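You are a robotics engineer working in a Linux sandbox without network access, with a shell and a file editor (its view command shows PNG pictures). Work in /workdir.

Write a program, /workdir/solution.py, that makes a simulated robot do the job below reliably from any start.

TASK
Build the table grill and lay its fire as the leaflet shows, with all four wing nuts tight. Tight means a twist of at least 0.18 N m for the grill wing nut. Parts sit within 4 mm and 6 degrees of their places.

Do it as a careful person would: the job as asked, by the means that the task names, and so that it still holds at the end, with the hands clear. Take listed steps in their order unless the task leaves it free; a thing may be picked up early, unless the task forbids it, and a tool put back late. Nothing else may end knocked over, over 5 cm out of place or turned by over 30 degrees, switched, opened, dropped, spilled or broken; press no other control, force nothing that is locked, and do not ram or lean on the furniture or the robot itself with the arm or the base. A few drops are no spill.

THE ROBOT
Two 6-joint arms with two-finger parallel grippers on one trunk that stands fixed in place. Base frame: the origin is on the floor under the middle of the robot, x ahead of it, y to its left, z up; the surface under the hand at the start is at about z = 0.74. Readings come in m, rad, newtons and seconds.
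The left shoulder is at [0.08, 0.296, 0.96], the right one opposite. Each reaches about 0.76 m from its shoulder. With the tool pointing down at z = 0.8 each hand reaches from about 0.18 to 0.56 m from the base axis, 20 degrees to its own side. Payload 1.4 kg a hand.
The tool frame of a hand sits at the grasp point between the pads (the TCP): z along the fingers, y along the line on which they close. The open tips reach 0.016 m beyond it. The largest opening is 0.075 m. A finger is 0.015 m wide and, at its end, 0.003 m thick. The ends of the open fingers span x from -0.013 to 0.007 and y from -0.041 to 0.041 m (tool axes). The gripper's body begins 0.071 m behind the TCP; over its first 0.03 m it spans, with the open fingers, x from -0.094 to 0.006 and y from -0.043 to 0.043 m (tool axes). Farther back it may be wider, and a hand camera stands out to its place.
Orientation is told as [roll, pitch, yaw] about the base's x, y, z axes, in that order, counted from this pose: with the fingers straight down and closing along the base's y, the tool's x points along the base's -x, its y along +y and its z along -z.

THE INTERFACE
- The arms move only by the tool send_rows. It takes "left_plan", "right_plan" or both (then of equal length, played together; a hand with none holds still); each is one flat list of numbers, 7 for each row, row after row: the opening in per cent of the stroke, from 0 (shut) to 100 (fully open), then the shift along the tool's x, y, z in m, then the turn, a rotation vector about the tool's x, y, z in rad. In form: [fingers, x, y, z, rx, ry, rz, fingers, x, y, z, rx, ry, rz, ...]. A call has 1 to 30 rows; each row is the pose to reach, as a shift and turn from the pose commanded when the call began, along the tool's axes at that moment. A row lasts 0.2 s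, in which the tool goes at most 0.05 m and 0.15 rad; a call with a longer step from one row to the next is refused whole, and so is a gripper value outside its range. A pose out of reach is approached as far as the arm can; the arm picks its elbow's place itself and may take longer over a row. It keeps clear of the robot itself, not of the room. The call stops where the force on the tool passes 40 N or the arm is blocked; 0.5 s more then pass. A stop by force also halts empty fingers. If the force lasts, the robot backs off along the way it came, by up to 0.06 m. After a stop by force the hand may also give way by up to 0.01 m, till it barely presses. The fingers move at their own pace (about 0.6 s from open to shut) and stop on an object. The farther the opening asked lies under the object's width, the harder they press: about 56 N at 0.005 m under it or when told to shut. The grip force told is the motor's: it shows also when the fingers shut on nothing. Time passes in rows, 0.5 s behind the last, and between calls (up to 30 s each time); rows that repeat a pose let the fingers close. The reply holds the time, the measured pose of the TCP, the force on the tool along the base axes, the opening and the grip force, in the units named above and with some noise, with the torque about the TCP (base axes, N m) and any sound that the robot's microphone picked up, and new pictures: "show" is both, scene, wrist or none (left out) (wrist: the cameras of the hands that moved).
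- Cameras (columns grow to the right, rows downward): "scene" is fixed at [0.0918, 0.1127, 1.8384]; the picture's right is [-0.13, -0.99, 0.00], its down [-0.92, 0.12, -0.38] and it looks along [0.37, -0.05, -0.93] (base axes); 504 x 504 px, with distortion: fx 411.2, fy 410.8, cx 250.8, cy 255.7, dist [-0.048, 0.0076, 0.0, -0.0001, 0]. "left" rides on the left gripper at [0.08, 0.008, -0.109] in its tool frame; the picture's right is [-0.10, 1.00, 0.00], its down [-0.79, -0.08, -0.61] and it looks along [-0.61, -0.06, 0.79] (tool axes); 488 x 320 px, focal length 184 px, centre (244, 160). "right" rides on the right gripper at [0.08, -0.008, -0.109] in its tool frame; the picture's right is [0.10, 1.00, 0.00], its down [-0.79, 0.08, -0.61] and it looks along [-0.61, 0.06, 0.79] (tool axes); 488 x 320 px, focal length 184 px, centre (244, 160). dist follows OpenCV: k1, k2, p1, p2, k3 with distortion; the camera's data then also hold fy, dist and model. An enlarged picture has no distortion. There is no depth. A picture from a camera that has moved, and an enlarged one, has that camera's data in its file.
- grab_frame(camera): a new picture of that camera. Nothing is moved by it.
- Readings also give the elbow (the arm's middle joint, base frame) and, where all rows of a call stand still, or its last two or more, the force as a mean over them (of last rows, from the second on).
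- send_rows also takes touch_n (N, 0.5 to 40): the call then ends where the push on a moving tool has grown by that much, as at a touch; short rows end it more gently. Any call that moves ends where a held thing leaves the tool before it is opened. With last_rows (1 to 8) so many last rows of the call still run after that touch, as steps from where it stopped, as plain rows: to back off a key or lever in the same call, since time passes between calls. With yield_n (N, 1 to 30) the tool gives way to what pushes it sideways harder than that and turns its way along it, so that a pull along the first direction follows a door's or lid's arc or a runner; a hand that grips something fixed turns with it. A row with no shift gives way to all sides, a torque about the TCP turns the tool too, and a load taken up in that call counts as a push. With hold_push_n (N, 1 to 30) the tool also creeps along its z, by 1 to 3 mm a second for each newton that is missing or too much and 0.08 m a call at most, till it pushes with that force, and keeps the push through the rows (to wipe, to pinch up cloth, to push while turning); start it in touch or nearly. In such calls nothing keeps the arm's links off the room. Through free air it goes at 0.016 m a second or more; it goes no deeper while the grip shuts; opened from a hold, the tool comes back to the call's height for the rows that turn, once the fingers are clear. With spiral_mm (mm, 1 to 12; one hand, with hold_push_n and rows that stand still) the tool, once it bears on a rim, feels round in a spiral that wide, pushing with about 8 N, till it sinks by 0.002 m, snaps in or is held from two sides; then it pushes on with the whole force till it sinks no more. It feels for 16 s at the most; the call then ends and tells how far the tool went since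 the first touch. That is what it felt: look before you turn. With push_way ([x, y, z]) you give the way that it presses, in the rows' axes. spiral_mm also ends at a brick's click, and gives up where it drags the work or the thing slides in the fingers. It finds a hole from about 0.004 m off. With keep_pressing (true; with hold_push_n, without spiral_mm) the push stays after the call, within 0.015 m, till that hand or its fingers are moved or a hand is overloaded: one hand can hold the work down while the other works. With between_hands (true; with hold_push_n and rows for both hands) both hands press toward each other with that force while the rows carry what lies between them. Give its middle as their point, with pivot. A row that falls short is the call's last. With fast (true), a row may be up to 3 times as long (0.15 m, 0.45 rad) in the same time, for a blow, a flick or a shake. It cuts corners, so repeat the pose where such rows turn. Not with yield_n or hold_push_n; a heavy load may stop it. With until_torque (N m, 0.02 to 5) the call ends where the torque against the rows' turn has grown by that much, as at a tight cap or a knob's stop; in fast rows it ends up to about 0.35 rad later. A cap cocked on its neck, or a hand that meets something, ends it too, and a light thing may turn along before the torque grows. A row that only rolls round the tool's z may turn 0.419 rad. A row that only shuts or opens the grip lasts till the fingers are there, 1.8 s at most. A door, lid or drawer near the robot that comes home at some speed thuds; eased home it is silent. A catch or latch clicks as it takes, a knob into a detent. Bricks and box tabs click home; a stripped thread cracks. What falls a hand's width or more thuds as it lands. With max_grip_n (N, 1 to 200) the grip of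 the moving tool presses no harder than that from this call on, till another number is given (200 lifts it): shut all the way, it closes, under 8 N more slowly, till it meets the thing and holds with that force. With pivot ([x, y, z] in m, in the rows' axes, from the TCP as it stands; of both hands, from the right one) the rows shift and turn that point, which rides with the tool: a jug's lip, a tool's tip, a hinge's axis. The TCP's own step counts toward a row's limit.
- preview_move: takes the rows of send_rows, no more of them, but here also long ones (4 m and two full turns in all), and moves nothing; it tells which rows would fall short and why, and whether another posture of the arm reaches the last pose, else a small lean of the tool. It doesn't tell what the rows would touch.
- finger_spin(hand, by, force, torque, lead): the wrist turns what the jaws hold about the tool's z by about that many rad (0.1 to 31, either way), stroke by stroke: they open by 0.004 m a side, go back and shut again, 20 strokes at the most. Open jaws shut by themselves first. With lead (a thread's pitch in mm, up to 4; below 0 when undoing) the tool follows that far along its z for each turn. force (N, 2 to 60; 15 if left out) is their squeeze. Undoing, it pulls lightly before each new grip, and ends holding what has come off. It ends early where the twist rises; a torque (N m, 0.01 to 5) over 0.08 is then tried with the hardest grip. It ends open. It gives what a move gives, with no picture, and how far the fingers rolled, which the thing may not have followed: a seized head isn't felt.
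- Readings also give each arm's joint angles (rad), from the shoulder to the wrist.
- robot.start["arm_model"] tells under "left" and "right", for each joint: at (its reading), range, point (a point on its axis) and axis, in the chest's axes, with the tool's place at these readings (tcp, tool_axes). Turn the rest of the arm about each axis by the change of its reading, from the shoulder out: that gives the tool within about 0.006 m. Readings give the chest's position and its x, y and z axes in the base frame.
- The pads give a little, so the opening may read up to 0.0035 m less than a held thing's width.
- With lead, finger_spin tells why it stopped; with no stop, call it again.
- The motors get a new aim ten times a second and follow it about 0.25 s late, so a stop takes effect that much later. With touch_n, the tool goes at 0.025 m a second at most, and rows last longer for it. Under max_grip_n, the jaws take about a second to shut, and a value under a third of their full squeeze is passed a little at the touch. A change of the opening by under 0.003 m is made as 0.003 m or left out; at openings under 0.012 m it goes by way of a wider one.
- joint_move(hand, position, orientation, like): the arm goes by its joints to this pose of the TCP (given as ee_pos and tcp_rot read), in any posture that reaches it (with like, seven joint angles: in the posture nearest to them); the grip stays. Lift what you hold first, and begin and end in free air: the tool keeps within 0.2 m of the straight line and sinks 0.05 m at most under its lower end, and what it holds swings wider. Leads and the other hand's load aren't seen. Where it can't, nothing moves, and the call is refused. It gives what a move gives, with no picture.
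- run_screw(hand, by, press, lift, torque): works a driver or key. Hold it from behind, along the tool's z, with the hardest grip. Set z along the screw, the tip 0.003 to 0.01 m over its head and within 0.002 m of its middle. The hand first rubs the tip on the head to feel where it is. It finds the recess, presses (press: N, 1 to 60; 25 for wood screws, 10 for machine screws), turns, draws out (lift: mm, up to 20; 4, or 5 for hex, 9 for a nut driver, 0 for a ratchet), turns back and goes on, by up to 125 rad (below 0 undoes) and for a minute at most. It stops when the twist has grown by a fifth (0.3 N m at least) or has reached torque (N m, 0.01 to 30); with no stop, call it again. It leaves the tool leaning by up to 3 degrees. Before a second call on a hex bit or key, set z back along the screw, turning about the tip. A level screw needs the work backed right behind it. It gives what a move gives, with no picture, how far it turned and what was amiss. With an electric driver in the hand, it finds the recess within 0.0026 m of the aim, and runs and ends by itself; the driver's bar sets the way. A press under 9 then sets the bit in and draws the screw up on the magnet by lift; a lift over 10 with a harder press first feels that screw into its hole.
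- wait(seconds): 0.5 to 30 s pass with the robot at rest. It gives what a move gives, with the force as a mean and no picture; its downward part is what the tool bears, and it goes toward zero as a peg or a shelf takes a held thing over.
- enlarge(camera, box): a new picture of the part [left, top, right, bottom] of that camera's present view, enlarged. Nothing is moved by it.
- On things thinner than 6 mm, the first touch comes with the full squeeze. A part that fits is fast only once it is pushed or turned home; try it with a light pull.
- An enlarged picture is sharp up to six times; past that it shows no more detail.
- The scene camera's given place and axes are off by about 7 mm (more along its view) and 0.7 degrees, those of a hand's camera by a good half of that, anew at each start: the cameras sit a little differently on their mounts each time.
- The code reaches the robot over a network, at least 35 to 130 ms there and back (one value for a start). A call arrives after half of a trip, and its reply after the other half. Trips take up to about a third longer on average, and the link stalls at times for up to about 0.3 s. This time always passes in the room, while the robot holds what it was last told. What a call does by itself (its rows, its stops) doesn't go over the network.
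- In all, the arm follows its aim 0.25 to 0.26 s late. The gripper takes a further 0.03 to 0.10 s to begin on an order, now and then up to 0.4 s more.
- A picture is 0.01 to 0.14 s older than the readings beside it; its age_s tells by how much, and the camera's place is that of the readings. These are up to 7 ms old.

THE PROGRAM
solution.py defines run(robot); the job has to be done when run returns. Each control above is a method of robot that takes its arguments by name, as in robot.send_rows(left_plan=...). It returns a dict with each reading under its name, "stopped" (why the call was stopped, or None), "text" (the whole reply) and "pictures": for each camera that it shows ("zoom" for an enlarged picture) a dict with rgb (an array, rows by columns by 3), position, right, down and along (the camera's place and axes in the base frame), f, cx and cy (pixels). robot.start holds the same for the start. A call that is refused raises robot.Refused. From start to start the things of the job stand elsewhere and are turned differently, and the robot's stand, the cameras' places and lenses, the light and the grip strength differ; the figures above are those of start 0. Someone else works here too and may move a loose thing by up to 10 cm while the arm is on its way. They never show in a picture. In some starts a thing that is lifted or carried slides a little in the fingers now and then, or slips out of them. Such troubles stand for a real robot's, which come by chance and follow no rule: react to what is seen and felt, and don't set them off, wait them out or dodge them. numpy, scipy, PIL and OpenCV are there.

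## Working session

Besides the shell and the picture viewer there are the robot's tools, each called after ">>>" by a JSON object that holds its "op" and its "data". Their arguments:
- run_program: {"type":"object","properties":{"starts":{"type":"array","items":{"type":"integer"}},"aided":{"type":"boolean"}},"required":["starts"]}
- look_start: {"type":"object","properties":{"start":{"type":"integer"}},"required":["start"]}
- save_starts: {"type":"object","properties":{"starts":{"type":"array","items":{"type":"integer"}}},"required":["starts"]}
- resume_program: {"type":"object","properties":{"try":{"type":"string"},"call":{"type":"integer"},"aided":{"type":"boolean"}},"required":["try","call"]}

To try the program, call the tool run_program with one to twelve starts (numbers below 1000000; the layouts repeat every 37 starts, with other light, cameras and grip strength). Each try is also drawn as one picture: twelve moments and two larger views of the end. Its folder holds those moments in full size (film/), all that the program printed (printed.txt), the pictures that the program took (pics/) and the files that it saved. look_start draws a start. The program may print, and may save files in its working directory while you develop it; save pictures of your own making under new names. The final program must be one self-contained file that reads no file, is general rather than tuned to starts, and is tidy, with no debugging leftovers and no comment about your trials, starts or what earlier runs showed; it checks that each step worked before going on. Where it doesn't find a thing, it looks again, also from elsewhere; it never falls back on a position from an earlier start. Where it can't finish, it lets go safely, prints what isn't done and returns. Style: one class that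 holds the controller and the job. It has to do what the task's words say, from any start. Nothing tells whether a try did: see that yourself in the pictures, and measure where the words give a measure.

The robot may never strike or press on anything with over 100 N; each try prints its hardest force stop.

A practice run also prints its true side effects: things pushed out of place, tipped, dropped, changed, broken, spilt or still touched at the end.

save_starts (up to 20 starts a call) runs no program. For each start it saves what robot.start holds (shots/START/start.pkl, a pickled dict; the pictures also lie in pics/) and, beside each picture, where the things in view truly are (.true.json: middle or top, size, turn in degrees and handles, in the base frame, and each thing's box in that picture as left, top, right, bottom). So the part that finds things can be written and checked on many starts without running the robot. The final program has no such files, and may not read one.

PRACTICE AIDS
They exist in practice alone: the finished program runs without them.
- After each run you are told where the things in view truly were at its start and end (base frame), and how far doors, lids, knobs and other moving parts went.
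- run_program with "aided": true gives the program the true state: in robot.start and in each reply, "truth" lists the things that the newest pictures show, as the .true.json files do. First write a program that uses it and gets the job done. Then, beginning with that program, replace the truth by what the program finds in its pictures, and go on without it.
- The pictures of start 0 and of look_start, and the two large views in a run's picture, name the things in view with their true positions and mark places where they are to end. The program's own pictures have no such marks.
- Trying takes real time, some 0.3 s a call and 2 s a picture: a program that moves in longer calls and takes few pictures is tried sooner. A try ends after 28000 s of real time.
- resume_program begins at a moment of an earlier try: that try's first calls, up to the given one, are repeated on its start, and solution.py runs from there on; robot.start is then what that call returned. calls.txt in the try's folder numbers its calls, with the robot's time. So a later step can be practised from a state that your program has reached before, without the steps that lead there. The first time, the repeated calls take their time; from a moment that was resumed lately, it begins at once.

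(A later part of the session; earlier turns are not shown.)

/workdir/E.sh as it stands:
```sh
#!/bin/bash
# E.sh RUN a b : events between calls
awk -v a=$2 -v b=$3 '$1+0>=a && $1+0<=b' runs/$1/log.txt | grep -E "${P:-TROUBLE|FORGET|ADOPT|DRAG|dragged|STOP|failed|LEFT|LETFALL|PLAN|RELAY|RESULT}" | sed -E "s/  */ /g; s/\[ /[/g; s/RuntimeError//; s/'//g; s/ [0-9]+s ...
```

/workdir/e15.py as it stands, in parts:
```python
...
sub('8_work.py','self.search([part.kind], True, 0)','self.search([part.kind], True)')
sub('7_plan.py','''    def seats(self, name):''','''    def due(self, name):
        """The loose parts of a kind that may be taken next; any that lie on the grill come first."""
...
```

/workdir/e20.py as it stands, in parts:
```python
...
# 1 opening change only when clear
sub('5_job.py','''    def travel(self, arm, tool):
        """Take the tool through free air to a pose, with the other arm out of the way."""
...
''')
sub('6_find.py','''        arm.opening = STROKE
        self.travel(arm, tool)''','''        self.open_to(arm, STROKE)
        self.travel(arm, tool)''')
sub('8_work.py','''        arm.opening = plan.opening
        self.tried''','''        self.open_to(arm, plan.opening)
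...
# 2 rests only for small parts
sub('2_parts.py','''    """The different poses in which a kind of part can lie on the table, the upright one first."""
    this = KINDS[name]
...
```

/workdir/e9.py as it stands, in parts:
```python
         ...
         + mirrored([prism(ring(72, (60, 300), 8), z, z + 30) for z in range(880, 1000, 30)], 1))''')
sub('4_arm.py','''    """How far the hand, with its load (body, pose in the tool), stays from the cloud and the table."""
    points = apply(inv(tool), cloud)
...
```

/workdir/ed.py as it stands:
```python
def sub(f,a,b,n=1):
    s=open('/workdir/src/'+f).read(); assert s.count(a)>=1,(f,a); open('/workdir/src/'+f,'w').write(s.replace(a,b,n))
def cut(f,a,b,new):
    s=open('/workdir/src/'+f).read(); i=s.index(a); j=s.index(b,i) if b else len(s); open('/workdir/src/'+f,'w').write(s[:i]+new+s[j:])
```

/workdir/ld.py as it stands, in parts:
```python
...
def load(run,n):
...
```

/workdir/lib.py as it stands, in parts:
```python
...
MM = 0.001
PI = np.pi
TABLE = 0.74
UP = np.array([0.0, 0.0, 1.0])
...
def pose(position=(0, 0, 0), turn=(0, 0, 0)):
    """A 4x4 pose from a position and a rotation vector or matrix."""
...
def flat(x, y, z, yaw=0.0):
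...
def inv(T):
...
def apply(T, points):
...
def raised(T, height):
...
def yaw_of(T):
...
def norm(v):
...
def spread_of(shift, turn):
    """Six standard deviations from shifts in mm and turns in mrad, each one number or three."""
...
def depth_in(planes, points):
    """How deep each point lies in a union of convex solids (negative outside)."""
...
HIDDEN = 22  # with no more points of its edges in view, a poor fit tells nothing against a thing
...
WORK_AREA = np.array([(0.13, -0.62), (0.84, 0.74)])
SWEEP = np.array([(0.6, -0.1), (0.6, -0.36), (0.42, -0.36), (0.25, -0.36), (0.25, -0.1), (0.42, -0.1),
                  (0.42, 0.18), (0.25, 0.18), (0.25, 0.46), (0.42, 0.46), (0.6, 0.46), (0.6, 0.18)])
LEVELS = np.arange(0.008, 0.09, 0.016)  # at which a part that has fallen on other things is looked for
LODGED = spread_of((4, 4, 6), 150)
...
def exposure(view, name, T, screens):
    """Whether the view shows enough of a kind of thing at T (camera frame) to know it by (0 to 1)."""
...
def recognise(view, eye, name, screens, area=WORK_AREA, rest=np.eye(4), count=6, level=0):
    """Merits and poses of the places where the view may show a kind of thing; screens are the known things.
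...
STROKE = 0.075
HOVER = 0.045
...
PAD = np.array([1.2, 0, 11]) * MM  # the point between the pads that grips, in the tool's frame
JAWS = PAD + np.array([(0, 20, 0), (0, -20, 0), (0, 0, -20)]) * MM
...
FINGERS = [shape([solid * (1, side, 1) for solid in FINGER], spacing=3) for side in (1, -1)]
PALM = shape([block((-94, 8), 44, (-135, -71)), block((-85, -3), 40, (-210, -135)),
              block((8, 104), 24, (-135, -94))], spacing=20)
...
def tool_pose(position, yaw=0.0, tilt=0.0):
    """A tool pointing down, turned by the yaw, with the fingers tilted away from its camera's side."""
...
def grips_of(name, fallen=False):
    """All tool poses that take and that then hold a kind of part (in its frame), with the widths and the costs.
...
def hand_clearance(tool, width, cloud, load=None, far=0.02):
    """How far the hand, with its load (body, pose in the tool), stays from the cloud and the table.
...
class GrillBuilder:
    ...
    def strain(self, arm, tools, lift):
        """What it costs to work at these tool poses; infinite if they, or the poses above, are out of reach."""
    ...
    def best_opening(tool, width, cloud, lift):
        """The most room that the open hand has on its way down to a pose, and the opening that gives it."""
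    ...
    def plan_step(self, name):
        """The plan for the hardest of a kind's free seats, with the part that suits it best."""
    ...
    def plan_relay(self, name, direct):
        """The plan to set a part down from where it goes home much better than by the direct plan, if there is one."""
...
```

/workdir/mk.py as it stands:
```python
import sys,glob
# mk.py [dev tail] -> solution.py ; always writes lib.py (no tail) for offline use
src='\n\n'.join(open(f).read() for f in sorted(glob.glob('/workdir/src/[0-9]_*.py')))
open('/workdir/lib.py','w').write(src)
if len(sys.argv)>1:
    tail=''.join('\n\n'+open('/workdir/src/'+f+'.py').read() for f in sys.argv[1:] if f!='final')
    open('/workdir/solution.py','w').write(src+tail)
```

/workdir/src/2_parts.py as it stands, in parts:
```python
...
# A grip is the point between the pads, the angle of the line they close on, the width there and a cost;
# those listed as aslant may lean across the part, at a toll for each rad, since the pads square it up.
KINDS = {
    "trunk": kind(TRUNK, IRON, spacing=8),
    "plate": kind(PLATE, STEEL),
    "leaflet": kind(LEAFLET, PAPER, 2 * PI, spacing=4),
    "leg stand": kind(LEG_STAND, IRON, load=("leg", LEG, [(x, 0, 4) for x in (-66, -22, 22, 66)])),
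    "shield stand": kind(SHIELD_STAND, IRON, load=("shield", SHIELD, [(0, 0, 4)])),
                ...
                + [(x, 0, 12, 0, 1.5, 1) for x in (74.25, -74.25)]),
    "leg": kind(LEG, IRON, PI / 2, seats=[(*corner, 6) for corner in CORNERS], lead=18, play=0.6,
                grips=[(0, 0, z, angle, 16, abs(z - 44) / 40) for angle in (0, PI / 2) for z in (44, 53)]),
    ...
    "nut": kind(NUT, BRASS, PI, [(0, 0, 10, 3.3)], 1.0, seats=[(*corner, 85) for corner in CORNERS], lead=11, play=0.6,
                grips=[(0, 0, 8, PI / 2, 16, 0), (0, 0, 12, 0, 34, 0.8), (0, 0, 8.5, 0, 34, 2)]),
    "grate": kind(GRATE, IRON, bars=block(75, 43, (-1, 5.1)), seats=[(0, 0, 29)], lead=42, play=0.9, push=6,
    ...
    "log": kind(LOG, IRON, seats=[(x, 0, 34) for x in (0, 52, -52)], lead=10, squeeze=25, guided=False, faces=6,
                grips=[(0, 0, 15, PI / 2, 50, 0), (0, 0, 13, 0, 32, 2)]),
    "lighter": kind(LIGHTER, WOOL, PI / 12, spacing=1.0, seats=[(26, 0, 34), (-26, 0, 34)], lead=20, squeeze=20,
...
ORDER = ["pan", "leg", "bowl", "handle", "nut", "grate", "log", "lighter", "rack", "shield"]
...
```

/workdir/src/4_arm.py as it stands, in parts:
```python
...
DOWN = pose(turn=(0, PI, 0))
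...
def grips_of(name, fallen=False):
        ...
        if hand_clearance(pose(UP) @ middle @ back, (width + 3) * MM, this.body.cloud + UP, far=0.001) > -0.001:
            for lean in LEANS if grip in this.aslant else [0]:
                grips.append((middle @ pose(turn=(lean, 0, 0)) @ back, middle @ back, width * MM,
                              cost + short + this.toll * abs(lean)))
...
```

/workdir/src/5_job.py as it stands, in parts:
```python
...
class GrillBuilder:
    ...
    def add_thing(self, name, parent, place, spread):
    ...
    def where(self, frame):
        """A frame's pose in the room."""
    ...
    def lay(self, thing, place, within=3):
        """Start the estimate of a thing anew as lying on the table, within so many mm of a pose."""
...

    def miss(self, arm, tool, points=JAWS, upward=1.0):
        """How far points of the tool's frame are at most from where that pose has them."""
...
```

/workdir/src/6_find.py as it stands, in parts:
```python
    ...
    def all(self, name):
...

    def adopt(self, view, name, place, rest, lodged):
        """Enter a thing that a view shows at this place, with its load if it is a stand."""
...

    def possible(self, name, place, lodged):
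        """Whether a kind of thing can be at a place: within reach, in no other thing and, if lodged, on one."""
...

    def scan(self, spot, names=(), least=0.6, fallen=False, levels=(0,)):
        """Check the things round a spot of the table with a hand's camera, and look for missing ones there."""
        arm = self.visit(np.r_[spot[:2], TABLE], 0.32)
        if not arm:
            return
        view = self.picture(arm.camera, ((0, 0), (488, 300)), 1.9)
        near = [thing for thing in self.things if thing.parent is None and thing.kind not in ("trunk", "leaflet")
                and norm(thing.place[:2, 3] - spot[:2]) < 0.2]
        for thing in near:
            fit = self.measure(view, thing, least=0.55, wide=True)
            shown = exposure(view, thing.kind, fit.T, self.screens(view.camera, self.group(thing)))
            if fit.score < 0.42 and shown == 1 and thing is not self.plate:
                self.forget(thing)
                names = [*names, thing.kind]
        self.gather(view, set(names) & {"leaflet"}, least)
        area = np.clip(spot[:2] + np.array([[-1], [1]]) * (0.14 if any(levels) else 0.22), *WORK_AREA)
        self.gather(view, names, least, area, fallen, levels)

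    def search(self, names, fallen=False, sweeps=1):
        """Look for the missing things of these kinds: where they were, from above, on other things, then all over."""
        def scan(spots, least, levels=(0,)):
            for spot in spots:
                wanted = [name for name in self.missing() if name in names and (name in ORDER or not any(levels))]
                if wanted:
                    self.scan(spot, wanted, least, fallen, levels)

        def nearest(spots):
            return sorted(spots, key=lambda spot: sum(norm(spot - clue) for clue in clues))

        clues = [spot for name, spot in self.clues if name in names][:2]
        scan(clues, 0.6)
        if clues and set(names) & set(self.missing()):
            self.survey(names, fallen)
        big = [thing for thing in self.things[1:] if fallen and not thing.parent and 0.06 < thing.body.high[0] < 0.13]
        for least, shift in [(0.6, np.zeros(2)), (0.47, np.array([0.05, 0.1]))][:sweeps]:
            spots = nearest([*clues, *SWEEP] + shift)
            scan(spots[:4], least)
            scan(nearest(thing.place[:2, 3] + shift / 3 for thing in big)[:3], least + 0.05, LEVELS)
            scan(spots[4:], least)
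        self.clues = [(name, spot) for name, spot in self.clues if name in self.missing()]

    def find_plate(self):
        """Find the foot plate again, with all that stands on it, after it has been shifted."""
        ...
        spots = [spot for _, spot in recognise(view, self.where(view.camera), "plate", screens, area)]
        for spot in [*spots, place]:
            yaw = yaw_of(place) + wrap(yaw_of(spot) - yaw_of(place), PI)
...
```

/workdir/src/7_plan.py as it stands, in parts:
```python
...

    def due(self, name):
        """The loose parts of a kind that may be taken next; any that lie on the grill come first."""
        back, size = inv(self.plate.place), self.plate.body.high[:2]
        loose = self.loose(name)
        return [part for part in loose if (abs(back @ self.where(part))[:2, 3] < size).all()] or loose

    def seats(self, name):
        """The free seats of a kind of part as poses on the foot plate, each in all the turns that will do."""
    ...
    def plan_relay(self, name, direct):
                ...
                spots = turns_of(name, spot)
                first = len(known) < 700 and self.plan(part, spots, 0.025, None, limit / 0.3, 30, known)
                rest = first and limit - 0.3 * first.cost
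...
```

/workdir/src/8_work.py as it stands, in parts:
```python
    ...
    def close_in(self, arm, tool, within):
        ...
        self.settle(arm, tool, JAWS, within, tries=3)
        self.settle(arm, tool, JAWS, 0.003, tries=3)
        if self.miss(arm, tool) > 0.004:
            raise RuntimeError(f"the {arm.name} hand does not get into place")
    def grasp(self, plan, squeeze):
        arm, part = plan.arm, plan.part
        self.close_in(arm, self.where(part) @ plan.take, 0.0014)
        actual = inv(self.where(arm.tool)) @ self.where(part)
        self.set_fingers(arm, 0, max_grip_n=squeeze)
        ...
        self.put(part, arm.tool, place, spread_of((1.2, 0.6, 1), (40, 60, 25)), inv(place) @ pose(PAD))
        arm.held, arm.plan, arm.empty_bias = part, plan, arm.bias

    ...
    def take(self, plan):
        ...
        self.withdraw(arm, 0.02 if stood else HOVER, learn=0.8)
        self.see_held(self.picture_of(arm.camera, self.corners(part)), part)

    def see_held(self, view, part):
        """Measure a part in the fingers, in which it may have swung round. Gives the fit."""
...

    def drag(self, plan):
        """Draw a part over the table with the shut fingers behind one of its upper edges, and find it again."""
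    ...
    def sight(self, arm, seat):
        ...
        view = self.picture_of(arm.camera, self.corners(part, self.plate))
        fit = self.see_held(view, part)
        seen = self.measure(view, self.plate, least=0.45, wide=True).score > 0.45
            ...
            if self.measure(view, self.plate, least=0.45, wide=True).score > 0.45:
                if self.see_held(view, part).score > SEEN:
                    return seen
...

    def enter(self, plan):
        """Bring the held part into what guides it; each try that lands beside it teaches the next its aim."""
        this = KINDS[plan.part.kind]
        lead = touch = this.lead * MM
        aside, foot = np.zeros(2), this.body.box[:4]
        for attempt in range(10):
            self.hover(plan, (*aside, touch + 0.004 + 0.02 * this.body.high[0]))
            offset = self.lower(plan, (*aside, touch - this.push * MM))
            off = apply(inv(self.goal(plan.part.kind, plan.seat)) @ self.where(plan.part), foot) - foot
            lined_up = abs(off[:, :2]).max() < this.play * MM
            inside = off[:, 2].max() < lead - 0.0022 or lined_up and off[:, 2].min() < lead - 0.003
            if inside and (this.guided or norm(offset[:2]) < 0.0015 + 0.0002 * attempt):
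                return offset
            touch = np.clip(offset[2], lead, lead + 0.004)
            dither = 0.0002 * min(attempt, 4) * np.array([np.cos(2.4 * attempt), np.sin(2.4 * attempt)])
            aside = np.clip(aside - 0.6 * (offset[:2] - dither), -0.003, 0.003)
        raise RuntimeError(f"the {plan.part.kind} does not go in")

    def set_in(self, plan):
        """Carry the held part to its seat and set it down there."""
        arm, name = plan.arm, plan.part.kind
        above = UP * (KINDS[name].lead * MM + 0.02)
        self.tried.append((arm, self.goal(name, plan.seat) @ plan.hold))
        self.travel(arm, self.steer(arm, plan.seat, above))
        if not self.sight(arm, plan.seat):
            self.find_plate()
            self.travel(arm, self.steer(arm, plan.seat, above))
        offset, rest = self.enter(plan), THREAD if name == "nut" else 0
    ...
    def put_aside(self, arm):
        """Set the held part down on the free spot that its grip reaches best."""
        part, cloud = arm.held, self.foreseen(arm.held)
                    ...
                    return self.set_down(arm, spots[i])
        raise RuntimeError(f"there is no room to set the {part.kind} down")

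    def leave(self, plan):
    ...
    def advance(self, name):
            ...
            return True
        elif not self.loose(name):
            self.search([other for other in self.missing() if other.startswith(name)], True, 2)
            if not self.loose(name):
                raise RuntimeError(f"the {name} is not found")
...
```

```bash
cd /workdir; cat > e21.py <<'EOF'
from ed import *
sub('2_parts.py','lead=18, play=0.6,','lead=17.6, play=0.6, push=10,')
cut('8_work.py','    def enter(self, plan):','    def set_in(','''    def enter(self, plan):
        """Bring the held part into what guides it; each try that lands beside it teaches the next its aim.

        A leg that lands on its socket's rim also shows by how much its distance from the camera is misjudged.
        """
        part, this = plan.part, KINDS[plan.part.kind]
        lead = touch = this.lead * MM
        aside, error, foot = np.zeros(2), np.zeros(3), this.body.box[:4]
        for attempt in range(10):
            self.hover(plan, error + (*aside, touch + 0.004 + 0.02 * this.body.high[0]))
            offset = self.lower(plan, error + (*aside, touch - this.push * MM))
            off = apply(inv(pose(error) @ self.goal(part.kind, plan.seat)) @ self.where(part), foot) - foot
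            lined_up = abs(off[:, :2]).max() < this.play * MM
            inside = off[:, 2].max() < lead - 0.0022 or lined_up and off[:, 2].min() < lead - 0.003
            if inside and (this.guided or norm(offset[:2]) < 0.0015 + 0.0002 * attempt):
                return offset
            if offset[2] > lead + 0.012 and attempt:
                break
            touch = np.clip(offset[2], lead, lead + 0.004)
            dither = 0.0002 * min(attempt, 5) * np.array([np.cos(2.4 * attempt), np.sin(2.4 * attempt)])
            aside = np.clip(aside - 0.6 * (offset[:2] - error[:2] - dither), -0.003, 0.003)
            if part.kind == "leg" and offset[2] < lead + 0.0025:
                ray = (self.where(part) - self.where(plan.arm.camera))[:3, 3]
                error = 0.8 * (offset[2] - lead) * ray / ray[2]
        raise RuntimeError(f"the {part.kind} does not go in")

''')
# 9
sub('8_work.py','''        self.settle(arm, tool, JAWS, 0.003, tries=3)
        if self.miss(arm, tool) > 0.004:''','''        self.settle(arm, tool, JAWS, 0.003, tries=3)
        if self.miss(arm, tool, JAWS, 0.7) > 0.004:''')
sub('5_job.py','def miss(self, arm, tool, points=JAWS, upward=1.0):','def miss(self, arm, tool, points, upward):')
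# 3 + 4
cut('6_find.py','    def adopt(','    def possible(','''    def stock(self, stand, view=None):
        """Enter missing parts in the empty places of their stand; with a view, only those that it shows there."""
        name, _, spots = KINDS[stand.kind].load
        for spot in np.array(spots) * MM:
            if name in self.missing() and all(norm(part.place[:3, 3] - spot) > 0.01 for part in self.group(stand)[1:]):
                part = self.add_thing(name, stand, pose(spot), spread_of((0.6, 0.6, 0.2), (10, 10, 20)))
                if view and self.measure(view, part, least=0.6, wide=True).score < 0.6:
                    self.things.remove(part)

    def adopt(self, view, name, place, rest, lodged):
        """Enter a thing that a view shows at this place, with its load if it is a stand."""
        thing, upright = self.add_thing(name, None, place, 1.5 * LODGED), place @ inv(rest)
        if not lodged:
            self.lay(thing, flat(*upright[:2, 3], TABLE, yaw_of(upright)) @ rest, 12)
        if KINDS[name].load:
            self.stock(thing)
        self.measure(view, thing, least=0.2)
        self.sites.append(upright[:2, 3])
        if name == "plate":
            self.plate = thing

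    def gather(self, view, names, least, area=WORK_AREA, fallen=False, levels=(0,)):
        """Enter those missing things of these kinds that a view shows; with fallen, however they lie."""
        for name in [name for name in self.missing() if name in names]:
            for stand in self.all(f"{name} stand"):
                self.stock(stand, view)
            eye, screens, found = self.where(view.camera), self.screens(view.camera), []
            phantoms, count = [old.place for old in self.phantoms if old.kind == name], self.missing().get(name, 0)
            for rest, level in product(rests_of(name) if fallen and name in ORDER else [np.eye(4)], levels):
                for merit, place in recognise(view, eye, name, screens, area, rest, 2 * count + 4, level):
                    errors = sum(norm((old - place)[:2, 3]) + abs(old - place)[2, 2] / 20 < 0.025 for old in phantoms)
                    found.append((merit - 0.12 * min(errors, 2), place, rest))
            for merit, place, rest in sorted(found, key=lambda find: 0.1 * (find[2][2, 2] < 0.99) - find[0]):
                if merit > least and name in self.missing() and self.possible(name, place, any(levels)):
                    if merit * exposure(view, name, inv(eye) @ place, self.screens(view.camera)) > least:
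                        self.adopt(view, name, place, rest, any(levels))

''')
cut('6_find.py','    def scan(','    def find_plate(','''    def scan(self, spot, names=(), least=0.6, fallen=False, levels=(0,)):
        """Check the things round a spot of the table with a hand's camera, and look for missing ones there."""
        arm = self.visit(np.r_[spot[:2], TABLE], 0.32)
        if not arm:
            return
        view, lost = self.picture(arm.camera, ((0, 0), (488, 300)), 1.9), []
        near = [thing for thing in self.things if thing.parent is None and thing.kind not in ("trunk", "leaflet")
                and norm(thing.place[:2, 3] - spot[:2]) < 0.2]
        for thing in near:
            fit = self.measure(view, thing, least=0.55, wide=True)
            shown = exposure(view, thing.kind, fit.T, self.screens(view.camera, self.group(thing)))
            if fit.score < 0.42 and shown == 1:
                lost.append(thing.kind)
                if thing is not self.plate:
                    self.forget(thing)
        self.gather(view, set(names) & {"leaflet"}, least)
        area = np.clip(spot[:2] + np.array([[-1], [1]]) * (0.14 if any(levels) else 0.22), *WORK_AREA)
        self.gather(view, [*names, *lost], least, area, fallen, levels)
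        if "plate" in lost:
            self.find_plate()

    def confirm(self, part, least, levels):
        """Find a part that was seen from afar anew from near by, where it shows better how it lies."""
        arm = self.visit(part.place[:3, 3], 0.21)
        if arm:
            view = self.picture_of(arm.camera, self.corners(part), 0.07, zoom=2.9)
            self.things.remove(part)
            count = len(self.things)
            self.gather(view, [part.kind], least, part.place[:2, 3] + np.array([[-0.06], [0.06]]), True, levels)
            if len(self.things) == count:
                self.phantoms.append(part)

    def search(self, names, fallen=False, sweeps=1):
        """Look for the missing things of these kinds: where they were, from above, on other things, then all over."""
        def scan(spots, least, levels=(0,)):
            for spot in spots:
                known = list(self.things)
                wanted = [name for name in self.missing() if name in names and (name in ORDER or not any(levels))]
                if wanted and spot is None:
                    self.survey(wanted, fallen)
                elif wanted:
                    self.scan(spot, wanted, least, fallen, levels)
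                for part in [thing for thing in self.things if thing not in known]:
                    if fallen and part.kind in ORDER and not part.parent and part.body.high[0] < 0.03:
                        self.confirm(part, least - 0.1, levels)

        def nearest(spots):
            return sorted(spots, key=lambda spot: sum(norm(spot - clue) for clue in clues))

        clues = [spot for name, spot in self.clues if name in names][:2]
        scan(clues and [*clues, None], 0.6)
        big = [thing for thing in self.things[1:] if fallen and not thing.parent and 0.06 < thing.body.high[0] < 0.13]
        for least, shift in [(0.6, np.zeros(2)), (0.47, np.array([0.05, 0.1]))][:sweeps]:
            spots = nearest([*clues, *SWEEP] + shift)
            scan(spots[:4], least)
            scan(nearest(thing.place[:2, 3] + shift / 3 for thing in big)[:3], least + 0.05, LEVELS)
            scan(spots[4:], least)
        self.clues = [(name, spot) for name, spot in self.clues if name in self.missing()]

''')
sub('6_find.py','''        for spot in [*spots, place]:''','''        for spot in [*spots, place]:''')
sub('8_work.py','''            if not self.loose(name):
                raise RuntimeError(f"the {name} is not found")''','''            if not self.loose(name):
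                self.phantoms = []
                raise RuntimeError(f"the {name} is not found")''')
# 6
cut('7_plan.py','    def due(','    def seats(','''    def due(self, name):
        """The loose parts of a kind that may be taken next; any that lie on the grill come first."""
        back, size = inv(self.plate.place), self.plate.body.high[:2]
        loose = self.loose(name)
        return [part for part in loose if (abs(apply(back, self.corners(part)))[:, :2] < size).all(1).any()] or loose

''')
sub('2_parts.py','grips=[(0, 0, 15, PI / 2, 50, 0), (0, 0, 13, 0, 32, 2)]),','grips=[(0, 0, 15, PI / 2, 50, 0)] + [(0, y, 14, 0, 32, 2 + abs(y) / 8) for y in (0, 15, -15)]),')
# 5 put_aside falls back to where the part was taken
sub('8_work.py','''        arm.held, arm.plan, arm.empty_bias = part, plan, arm.bias''','''        arm.held, arm.plan, arm.empty_bias = part, plan, arm.bias''')
sub('8_work.py','''        self.close_in(arm, self.where(part) @ plan.take, 0.0014)
        actual = inv(self.where(arm.tool)) @ self.where(part)''','''        plan.origin = self.where(part)
        self.close_in(arm, plan.origin @ plan.take, 0.0014)
        actual = inv(self.where(arm.tool)) @ plan.origin''')
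sub('8_work.py','''        """Set the held part down on the free spot that its grip reaches best."""''','''        """Set the held part down on the free spot that its grip reaches best, or else where it was taken."""''')
sub('8_work.py','''        raise RuntimeError(f"there is no room to set the {part.kind} down")
''','''        self.set_down(arm, arm.plan.origin)
''')
EOF
python3 e21.py; python3 mk.py; grep -n "lodged\|log" runs/058_start1/log.txt | grep -E "ADOPT|TROUBLE" | head -8 | cut -c1-150; P="TROUBLE|ADOPT|LETFALL|PLAN|RESULT|failed" N=28 ./E.sh 058_start21 0 1500
```

```text
497:640 558s ADOPT handle [380.1  40.1 810.9] up 1.00 lodged
757:994 903s TROUBLE log RuntimeError('fell') ['shift_on', 'mount', 'set_in']
793:1057 976s ADOPT log [419.  177.9 780.9] up 0.92 lodged
797:1057 976s TROUBLE log RuntimeError('no grip brings the log to its place') ['shift_on', 'give_up_on']
1282:1660 1494s TROUBLE log RuntimeError('the log does not go in') ['shift_on', 'mount', 'set_in', 'set_in', 'set_in', 'enter']
1309:1715 1550s ADOPT log [407.3  63.6 777.2] up 1.00 lodged
1313:1715 1550s TROUBLE log RuntimeError('no grip brings the log to its place') ['shift_on', 'give_up_on']
1344:1765 1606s ADOPT log [406.8  63.7 776.8] up 1.00 lodged
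74 PLAN pan 15 left cost 0.0 seat [0. 0.] pad [0. -39 12] tilt 0 L 0.00 from [365 502]
86 TROUBLE pan (the pan slipped out of the fingers) [mount, take, take, withdraw, move, move, drive, send, send, call]
95 ADOPT pan [374 496 756] up -1.00 
112 ADOPT pan [351 507 756] up -1.00 
112 TROUBLE pan (no grip brings the pan to its place) [give_up_on]
120 ADOPT pan [351 507 755] up -1.00 
120 TROUBLE pan (no grip brings the pan to its place) [give_up_on]
128 ADOPT pan [351 506 738] up 1.00 
128 PLAN pan 37 left cost 0.0 seat [0. 0.] pad [0. -39 12] tilt -0 L 0.00 from [351 507]
187 RESULT [-0.8 -0.4 -0.4 -1.3 3.4 3.5] 
187 PLAN leg 22 left cost 0.8 seat [100 55] pad [0. 0. 44] tilt 15 L 0.00 from [582 270]
203 LETFALL leg 22 mid [563 173 848] on plate [-61 138]
204 TROUBLE leg (fell) [mount, set_in]
254 ADOPT leg [521 119 757] up -0.06 lodged
254 PLAN leg 21 left cost 1.3 seat [100 55] pad [0. 0. 44] tilt 15 L 0.00 from [582 227]
268 TROUBLE leg (the left hand does not get into place) [mount, take, take, grasp, close_in]
270 PLAN leg 19 left cost 1.9 seat [100 55] pad [0. 0. 44] tilt 23 L 0.00 from [581 139]
338 set_in failed (the leg does not go home)
437 set_in failed (the leg does not go home)
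437 TROUBLE leg (the leg does not go home) [mount, set_in, set_in, set_in]
445 PLAN leg 19 left cost 0.7 seat [100 55] pad [0. 0. 44] tilt 15 L 0.00 from [541 419]
578 set_in failed (the leg does not go home)
625 set_in failed (the leg does not go home)
625 TROUBLE leg (the leg does not go home) [mount, set_in, set_in, set_in]
633 PLAN leg 19 right cost 1.8 seat [100 55] pad [0. 0. 44] tilt 23 L 0.00 from [381 -40]
643 TROUBLE leg (the leg slipped out of the fingers) [mount, take, take, withdraw, move, move, drive, send, send, call]
652 ADOPT leg [375 -34 748] up 0.00 
652 PLAN leg 20 left cost 2.0 seat table pad [0. 0. 44] tilt 15 L 0.00 from [582 184]
```

```bash
cd /workdir; cat > e22.py <<'EOF'
from ed import *
cut('8_work.py','    def see_held(','    def drag(','''    def see_held(self, view, arm):
        """Measure the part in an arm's fingers, in which it may have swung round or slid down. Gives the fit."""
        part, slid = arm.held, arm.width < arm.plan.width - 0.0045
        fit = self.measure(view, part, wide=True)
        if slid or fit.score < 0.45 and len(fit.points) > HIDDEN:
            places = [pose(PAD, (0, swing, 0)) @ pose(-PAD) @ part.place for swing in np.arange(-5, 6) * 0.25]
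            places += [part.place @ flat(0, 0, -drop) for drop in np.arange(0.005, part.body.high[2] / 2, 0.005)]
            fit.score, arm.plan.width = self.best_of(view, part, places, spread_of(2, 60)).score, arm.width
        return fit

''')
sub('8_work.py','self.see_held(self.picture_of(arm.camera, self.corners(part)), part)','self.see_held(self.picture_of(arm.camera, self.corners(part)), arm)')
sub('8_work.py','fit = self.see_held(view, part)','fit = self.see_held(view, arm)')
sub('8_work.py','if self.see_held(view, part).score','if self.see_held(view, arm).score')
EOF
python3 e22.py; python3 mk.py; cat t54.py; cat ld.py; cat t27.py
```

```text
from ld import *
g=load('058_start5',914); nut=g.loose('nut')[0]; g.tried=[]
others=g.cloud(nut); c=apply(nut.place,(0,0,.008))
for tilt in (-34,-37.5,-41,-43,-45):
    T=tool_pose(c,0,np.radians(tilt))@pose(-PAD); P=apply(inv(T),others); P=P[norm(P)<.25]; d=-depth_in(PALM.planes,P); i=d.argmin()
    print(tilt,'%.1f'%(hand_clearance(T,.024,others)*1000),'palm %.1f'%(d[i]*1000),P[i]*1000,apply(T,P[i])*1000,'table %.1f'%(hand_clearance(T,.024,others[:0])*1000))
way=np.array([1.,0,0]); print([(round(c,1),s[0]) for c,s in g.shifts(nut,way)])
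H=g.hooks(nut,way); print(len(H),sorted([(round(hand_clearance(t,0,others)*1000),round(c,1),a.name,round(r,1),round(np.degrees(np.arccos(-t[2,2])))) for c,a,t,r in H])[-6:])
import sys,pickle; sys.path.insert(0,'/workdir')
import importlib, numpy as np, subprocess
subprocess.run(['python3','/workdir/mk.py'],capture_output=True)
import lib
from lib import *
np.set_printoptions(precision=1,suppress=True,linewidth=200)
def load(run,n):
    st,n,start=pickle.load(open(f'/workdir/runs/{run}/ck/{n}.pkl','rb'))
    g=GrillBuilder.__new__(GrillBuilder); g.__dict__.update(st); g.robot=Bag(start=start)
    for f in g.frames:
        if hasattr(f,'kind'): f.body=KINDS[f.kind].body
    return g
# offline planner on layouts
from lib import *
import pickle,sys,time,os
np.set_printoptions(precision=0,suppress=True,linewidth=200)
def state(s):
    class R: start=pickle.load(open(f'shots/{s}/start.pkl','rb')); Refused=KeyError
    g=GrillBuilder(R); L=pickle.load(open(f'lay/{s}.pkl','rb'))
    ls=[T for k,T in L if k=='leg stand'][0]
    L=[(k,T) for k,T in L if k!='shield stand' and (k!='nut' or T[0,3]<.66)]+[('shield stand',flat(ls[0,3],ls[1,3]-.172,TABLE,PI/2))]
    for k,T in L:
        t=g.add_thing(k,None,T,np.zeros(6)); g.sites.append(T[:2,3])
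        if KINDS[k].load:
            for sp in KINDS[k].load[2]: g.add_thing(KINDS[k].load[0],t,pose(np.array(sp)*MM),np.zeros(6))
    g.plate=g.all('plate')[0]
    return g
if __name__=='__main__':
  only=os.environ.get('ONLY')
  for s in map(int,sys.argv[1:]):
    g=state(s); S=f'{s}:'; t0=time.time()
    for n in ORDER:
        S+=' '+n[:3]
        for k in range(len(KINDS[n].seats)):
            if not g.loose(n): S+=' ?'; continue
            p=None; nd=0
            for _ in range(7 if not only or n in only else 0):
                p=g.plan_step(n); r=g.plan_relay(n,p)
                hard=[] if r and r.cost<8+2*nd or p and p.cost<8+2*nd else g.loose(n)
                d=[x for x in (g.plan_drag(q) for q in hard if q.parent is None) if x]
                if r and not d: S+=' R%.0f'%r.cost+'^'*int(r.spot[2,3]>.75); r.part.parent=None; r.part.place=r.spot; continue
                if not d: break
                d=d[0]; nd+=1; S+=' %s%s'%(d.part.place[:2,3]*1000,'c%.0f'%r.cost if r else '')+' D%s%s'%(d.shift[:2]*1000,'%.0f'%np.degrees(np.arccos(-(d.part.place@d.take)[2,2]))); S+='@%s p%.0f'%(apply(d.take,(0.0015,0,.016))*1000,d.press); d.part.place=pose(d.shift)@d.part.place
            if not p:
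                part=g.loose(n)[0]; seat=g.seats(n)[0][0]
                if not only or n in only: S+=' NONE'+str(g.where(part)[:2,3]*1000)
            else:
                part,seat=p.part,p.seat; S+=' %.0f'%p.cost; l=abs(rotvec(inv(p.hold)@p.take)[0])
                if l>.01: S+='L%.0f'%(l/.09)
                if n=='shield': S+=' x%.0f t%.0f'%(apply(p.hold,PAD)[0]*1000,np.degrees(np.arcsin(-p.hold[2,0])))
            if n=='bowl' and (g.where(g.plate)@seat)[0,1]<0: S+='(near)'
            part.parent=g.plate; part.place=seat.copy(); part.seat=seat
    print(S,'%.0fs'%(time.time()-t0),flush=True)
```

```bash
cd /workdir; cat > t56.py <<'EOF'
from ld import *
g=load('058_start5',914); nut=g.loose('nut')[0]; g.tried=[]
others=g.cloud(nut); print(nut.place[:3,3]*1000,np.degrees(yaw_of(nut.place)))
arm=g.arms[0]
for z in (8,10,12):
  c=apply(nut.place,(0,0,z*MM))
  for yaw in (-45,-30,-15,0,15,30,45,60,90):
    row=[]
    for tilt in (-22.5,-30,-34,-37.5,-41,-45):
        T=tool_pose(c,np.radians(yaw),np.radians(tilt))@pose(-PAD)
        row.append('%5.1f%s'%(hand_clearance(T,.024,others)*1000,' ' if g.strain(arm,T[None],HOVER)[0]<np.inf else 'x'))
    print(z,'%4d'%yaw,*row)
for s in range(25):
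    L=pickle.load(open(f'lay/{s}.pkl','rb')); print([(s,k,(T[:2,3]*1000).round().tolist()) for k,T in L if T[0,3]<.2],end='')
EOF
timeout 200 python3 t56.py; ls runs/058_start5/ runs/058_start5/film | head -30
```

```text
[165.9 260.2 740. ] 51.24692931438756
8  -45 -16.1  -12.5  -16.9  -16.9  -26.9  -30.5 
8  -30 -15.4  -10.7   -8.1   -8.9  -11.6  -19.0 
8  -15 -14.5   -8.7   -4.3   -5.1  -11.6  -19.0 
8    0 -13.6   -6.4   -1.8   -5.1  -11.6  -19.0 
8   15 -14.2   -8.3   -5.1   -5.1  -11.6  -19.0 
8   30 -15.5  -10.0   -8.1   -5.1  -11.6  -19.0 
8   45 -17.5  -12.2  -10.7  -10.1  -11.6  -19.0 
8   60 -20.6  -16.1  -13.0  -12.8  -11.6  -19.0 
8   90 -35.7  -34.9  -40.2  -38.1  -39.4  -40.3 
10  -45 -15.8  -11.2  -15.8  -16.7  -25.9  -30.5 
10  -30 -13.5   -9.0   -8.1   -9.4  -10.1  -17.0 
10  -15 -12.7   -6.9   -3.6   -3.1   -9.6  -17.0 
10    0 -11.7   -4.7   -0.2   -3.1   -9.6  -17.0 
10   15 -13.2   -6.6   -3.4   -3.1   -9.6  -17.0 
10   30 -14.5   -8.6   -7.1   -4.2   -9.6  -17.0 
10   45 -15.6  -12.2   -9.8   -9.7   -9.9  -17.0 
10   60 -19.5  -14.5  -13.5  -12.9   -9.6  -17.0 
10   90 -34.5  -35.5  -38.5  -38.1  -39.3  -38.9 
12  -45 -14.6  -10.2  -16.1  -18.3  -24.6  -30.5 
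12  -30 -13.0   -7.3   -7.0  -10.4   -9.7  -15.3 
12  -15 -11.2   -5.2   -2.2   -1.1   -7.6  -15.0 
12    0  -9.9   -2.9    1.5   -1.1   -7.6  -15.0 
12   15 -11.3   -5.9   -2.2   -1.1   -7.6  -15.0 
12   30 -12.7   -8.6   -6.7   -5.5   -7.6  -15.0 
12   45 -13.8  -10.9   -9.8   -9.8   -9.8  -15.0 
12   60 -17.6  -15.5  -12.9  -12.9   -9.5  -15.0 
12   90 -35.6  -35.4  -36.8  -39.3  -39.9  -39.9 
[][][][][][(5, 'handle', [184.0, 93.0]), (5, 'handle', [194.0, -103.0])][][][][][][][][][][][][][][][][][][][]runs/058_start5/:
calls.log
calls.txt
ck
film
film.png
log.txt
o
pics
printed.txt
solution.py

runs/058_start5/film:
00_0s.png
01_71s.png
02_140s.png
03_252s.png
04_454s.png
05_705s.png
06_1092s.png
07_1351s.png
08_1667s.png
09_2061s.png
10_2673s.png
11_3144s.png
```

```bash
cd /workdir; python3 -c "
import json,glob
for f in sorted(glob.glob('shots/5/pics/*.true.json')):
    d=json.load(open(f)); d=d['things'] if isinstance(d,dict) else d
    print(f,[(t['name'],t.get('centre')) for t in d if 'nut' in t['name']])
import pickle
for s in range(25):
    L=pickle.load(open(f'lay/{s}.pkl','rb')); print(s,[(k,int(T[0,3]*1000)) for k,T in L if T[0,3]<.235 and k in ('nut','lighter','log')],sum(k=='nut' for k,T in L),end=' | ')
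"; grep -E "see nut" runs/058_start5/log.txt | awk '$1>905 && $1<960' | head -5 | cut -c1-100
```

```text
shots/5/pics/000_left.true.json []
shots/5/pics/000_right.true.json []
shots/5/pics/000_scene.true.json []
0 [] 4 | 1 [('log', 210)] 4 | 2 [] 4 | 3 [('nut', 227)] 4 | 4 [] 4 | 5 [('log', 228), ('nut', 216)] 3 | 6 [] 4 | 7 [] 4 | 8 [] 4 | 9 [('lighter', 233)] 4 | 10 [] 4 | 11 [] 4 | 12 [('lighter', 228), ('nut', 221)] 4 | 13 [] 4 | 14 [('nut', 209)] 4 | 15 [] 4 | 16 [] 4 | 17 [] 4 | 18 [('lighter', 221)] 4 | 19 [('nut', 229), ('nut', 230)] 4 | 20 [] 4 | 21 [] 4 | 22 [('lighter', 223), ('lighter', 214), ('nut', 234)] 4 | 23 [('lighter', 225), ('nut', 216)] 4 | 24 [('nut', 221)] 4 | 914 968s    see nut 42 0.85 46 [ -0.    0.1  -0.    0.2   0.3 -22.3] m0.4
```

View /workdir/runs/058_start5/film/07_1351s.png

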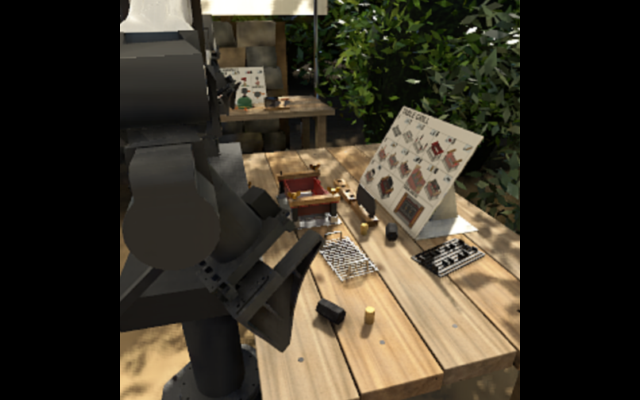

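```bash
cd /workdir; cat > e23.py <<'EOF'
from ed import *
sub('2_parts.py','''(0, 0, 8.5, 0, 34, 2)]),''','''(0, 0, 8.5, 0, 34, 2)],
                aslant=[(x, 0, 16, PI / 2, 4, 6) for x in (14, -14)]),''')
sub('2_parts.py','''those listed as aslant may lean across the part, at a toll for each rad, since the pads square it up.''','''those listed as aslant may lean across the part, or lie askew on a nut's wing, since the pads square it up;
# that takes a toll for each rad.''')
sub('4_arm.py','''            for lean in LEANS if grip in this.aslant else [0]:
                grips.append((middle @ pose(turn=(lean, 0, 0)) @ back,''','''            axis = 2.4 * middle[2, :3] if name == "nut" else np.eye(3)[0]
            for lean in LEANS if grip in this.aslant else [0]:
                grips.append((middle @ pose(turn=lean * axis) @ back,''')
EOF
python3 e23.py; cat > t57.py <<'EOF'
from ld import *
import time
g=load('058_start5',914); nut=g.loose('nut')[0]; g.tried=[]
for yaw in (51,0,30,70,90):
  nut.place=flat(*nut.place[:3,3],np.radians(yaw)); t=time.time()
  p=g.plan_step('nut'); r=g.plan_relay('nut',p)
  for x in (p,r):
    if x:
        T=nut.place@x.take; print(yaw,'%.1f'%x.cost,apply(x.hold,PAD)*1000,'yaw %.0f tilt %.0f'%(np.degrees(yaw_of(T@DOWN)),np.degrees(np.arcsin(-T[2,0]))),'room %.1f'%(hand_clearance(T,x.opening,g.cloud(nut))*1000),'%.1f'%(hand_clearance(raised(T,.1),x.opening,g.cloud(nut)+UP*.1)*1000),x.opening,'%.0fs'%(time.time()-t))
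    else: print(yaw,None)
EOF
timeout 300 python3 t57.py
```

```text
51 None
51 None
0 7.9 [14.  0. 16.] yaw 0 tilt -30 room 7.5 7.5 0.024 7s
0 7.9 [14.  0. 16.] yaw 0 tilt -30 room 7.5 7.5 0.024 7s
30 None
30 None
70 None
70 None
90 None
90 None
```

```bash
cd /workdir; cat > t56.py <<'EOF'
from ld import *
g=load('058_start5',914); nut=g.loose('nut')[0]; g.tried=[]
others=g.cloud(nut); own=apply(nut.place,nut.body.cloud)
arm=g.arms[0]
for p in ((14,0,16),(0,0,14),(0,0,16)):
  c=apply(nut.place,np.array(p)*MM)
  for yaw in (0,14,26):
    row=[]
    for tilt in (-30,-34,-37.5):
        T=tool_pose(c,np.radians(yaw),np.radians(tilt))@pose(-PAD)
        row.append('%5.1f/%5.1f/%5.1f'%(min(hand_clearance(raised(T,h),.024,others) for h in (0,.015,.03,.045))*1000,hand_clearance(T,.024,own)*1000,hand_clearance(T,.04,own)*1000))
    print(p,'%4d'%yaw,*row,sep='   ')
EOF
timeout 200 python3 t56.py
```

```text
(14, 0, 16)      0     1.3/  1.1/  3.1     1.3/  1.0/  3.1     1.3/  0.9/  2.9
(14, 0, 16)     14     0.6/  2.4/  4.5     0.7/  2.4/  4.5     1.0/  2.4/  2.9
(14, 0, 16)     26    -3.6/  3.3/  6.4    -2.2/  3.3/  6.4    -1.6/  2.9/  2.9
(0, 0, 14)      0    -1.2/ -2.5/  5.5    -1.0/ -2.5/  5.5    -1.0/ -2.5/  0.9
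(0, 0, 14)     14    -3.9/  0.1/  7.1    -1.2/  0.1/  6.9    -1.1/  0.1/  0.9
(0, 0, 14)     26    -6.1/  2.9/  7.1    -4.7/  2.9/  6.9    -3.8/  0.9/  0.9
(0, 0, 16)      0    -0.9/ -2.2/  5.5    -0.9/ -2.3/  5.5    -0.9/ -2.4/  2.9
(0, 0, 16)     14    -2.5/  0.1/  8.1    -1.5/  0.1/  8.1    -0.7/  0.1/  2.9
(0, 0, 16)     26    -5.9/  2.9/  9.1    -4.3/  2.9/  8.9    -3.9/  2.9/  2.9
```

```bash
cd /workdir; python3 -c "
from ed import *
sub('4_arm.py','2.4 * middle','2.8 * middle'); sub('2_parts.py','for x in (14, -14)','for x in (15, -15)')"; timeout 300 python3 t57.py; python3 mk.py dev_base dev_show dev_x8; timeout 250 python3 t27.py 12 22
```

```text
51 None
51 None
0 7.9 [15.  0. 16.] yaw 0 tilt -30 room 8.0 8.0 0.024 7s
0 7.9 [15.  0. 16.] yaw 0 tilt -30 room 8.0 8.0 0.024 7s
30 None
30 None
70 None
70 None
90 None
90 None
12: pan 0 leg 1 0 0 1 bow 0 han 1 1 nut 1 1 1 3 gra 2 log 1 0 R6 0 lig 1 2 rac 0 shi 3 x-20 t23 19s
22: pan 0 leg 1 0 0 0 bow 0 han 1 1 nut 1 1 1 1 gra R4^ 2 log R1 1 R1 0 R1 0 lig 2 R0 0 rac 0 shi 1 x0 t-15 28s
```

```bash
cd /workdir; cat > t56.py <<'EOF'
from ld import *
g=load('058_start5',914); nut=g.loose('nut')[0]; g.tried=[]
others=g.cloud(nut); own=apply(nut.place,nut.body.cloud)
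c=apply(nut.place,np.array((15,0,16))*MM)
for yaw,tilt in ((8,-30),(8,-37.5)):
  T=tool_pose(c,np.radians(yaw),np.radians(tilt))@pose(-PAD)
  for h in (0,.015,.03,.045):
    U=raised(T,h); P=apply(inv(U),others); d=-depth_in(PALM.planes,P); i=d.argmin()
    F=np.c_[P[:,0],abs(P[:,1])-STROKE/2,P[:,2]]; e=-depth_in(FINGERS[0].planes,F); j=e.argmin()
    print(yaw,tilt,h,'%.1f'%(hand_clearance(U,.024,others)*1000),'own %.1f'%(hand_clearance(U,.024,own)*1000),'palm %.1f'%(d[i]*1000),others[i]*1000,'finger %.1f'%(e[j]*1000),others[j]*1000)
EOF
timeout 200 python3 t56.py
```

```text
8 -30 0 3.3 own 2.1 palm 7.3 [166.  298.6 872. ] finger 7.1 [166.  314.5 776. ]
8 -30 0.015 1.8 own 7.5 palm 6.4 [130.5 296.4 910. ] finger 1.8 [166.  314.5 776. ]
8 -30 0.03 1.9 own 19.1 palm 9.7 [130.5 296.4 940. ] finger 1.9 [166.  306.6 788. ]
8 -30 0.045 1.9 own 20.0 palm 6.4 [130.5 296.4 940. ] finger 1.9 [166.  306.6 800. ]
8 -37.5 0 2.9 own 1.9 palm 15.5 [132.  300.  898.8] finger 8.1 [166.  322.5 776. ]
8 -37.5 0.015 1.9 own 6.9 palm 15.5 [132.  300.  913.8] finger 1.9 [166.  306.6 776. ]
8 -37.5 0.03 1.9 own 19.4 palm 15.5 [132.  300.  928.8] finger 1.9 [166.  306.6 788. ]
8 -37.5 0.045 1.9 own 20.0 palm 15.5 [132.  300.  943.8] finger 1.9 [166.  306.6 800. ]
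```

```bash
cd /workdir; python3 -c "
from ed import *
sub('7_plan.py','alone = self.plan(part, [self.where(part)], 0, known=known) or','alone = self.plan(part, [self.where(part)], 0, checks=400, known=known) or')"; timeout 300 python3 t57.py; python3 mk.py dev_base dev_show dev_x8
```

```text
51 None
51 None
0 7.9 [15.  0. 16.] yaw 0 tilt -30 room 8.0 8.0 0.024 7s
0 7.9 [15.  0. 16.] yaw 0 tilt -30 room 8.0 8.0 0.024 7s
30 None
30 None
70 None
70 None
90 None
90 None
```

```bash
cd /workdir; cat > t56.py <<'EOF'
from ld import *
g=load('058_start5',914); nut=g.loose('nut')[0]; g.tried=[]
takes,holds,w,c=grips_of('nut'); P=nut.place@takes; s=g.strain(g.arms[0],P,HOVER); cl=g.cloud()
print(len(P),np.isfinite(s).sum())
R=sorted([(round(g.best_opening(P[i],w[i],cl,HOVER)[0]*1000,1),round(np.degrees(yaw_of(P[i]@DOWN))),round(np.degrees(np.arcsin(-P[i][2,0]))),c[i],round(s[i],1)) for i in range(len(P)) if w[i]<.005])
print(R[-5:])
k={}; print(g.plan(nut,[nut.place],0,checks=400,known=k) is None,len(k))
EOF
timeout 200 python3 t56.py
```

```text
578 338
[(np.float64(-2.7), 8, -38, np.float64(8.16), np.float64(1.2)), (np.float64(-1.5), 22, -38, np.float64(7.4399999999999995), np.float64(1.2)), (np.float64(-0.7), 22, -30, np.float64(7.4399999999999995), np.float64(0.8)), (np.float64(1.8), 8, -30, np.float64(8.16), np.float64(0.8)), (np.float64(1.9), 8, -38, np.float64(8.16), np.float64(1.2))]
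True 395
```

```bash
cd /workdir; cat > e24.py <<'EOF'
from ed import *
sub('7_plan.py','''            alone = self.plan(part, [self.where(part)], 0, checks=400, known=known) or self.where(part)[2, 2] < 0.9
            for spot in islice(self.free_spots(part), 72 if alone else 0):''','''            self.plan(part, [self.where(part)], 0, checks=400, known=known)
            free = any(room > 0.001 for room, _ in known.values()) or self.where(part)[2, 2] < 0.9
            for spot in islice(self.free_spots(part), 72 if free else 0):''')
sub('7_plan.py','len(known) < 700','len(known) < 800')
EOF
python3 e24.py; timeout 300 python3 t57.py; python3 mk.py dev_base dev_show dev_x8
```

```text
51 None
51 11.0 [15.  0. 16.] yaw 8 tilt -30 room 3.4 3.4 0.024 8s
0 7.9 [15.  0. 16.] yaw 0 tilt -30 room 8.0 8.0 0.024 7s
0 7.9 [15.  0. 16.] yaw 0 tilt -30 room 8.0 8.0 0.024 7s
30 None
30 9.8 [15.  0. 16.] yaw 1 tilt -30 room 5.2 5.2 0.024 8s
70 None
70 None
90 None
90 None
```

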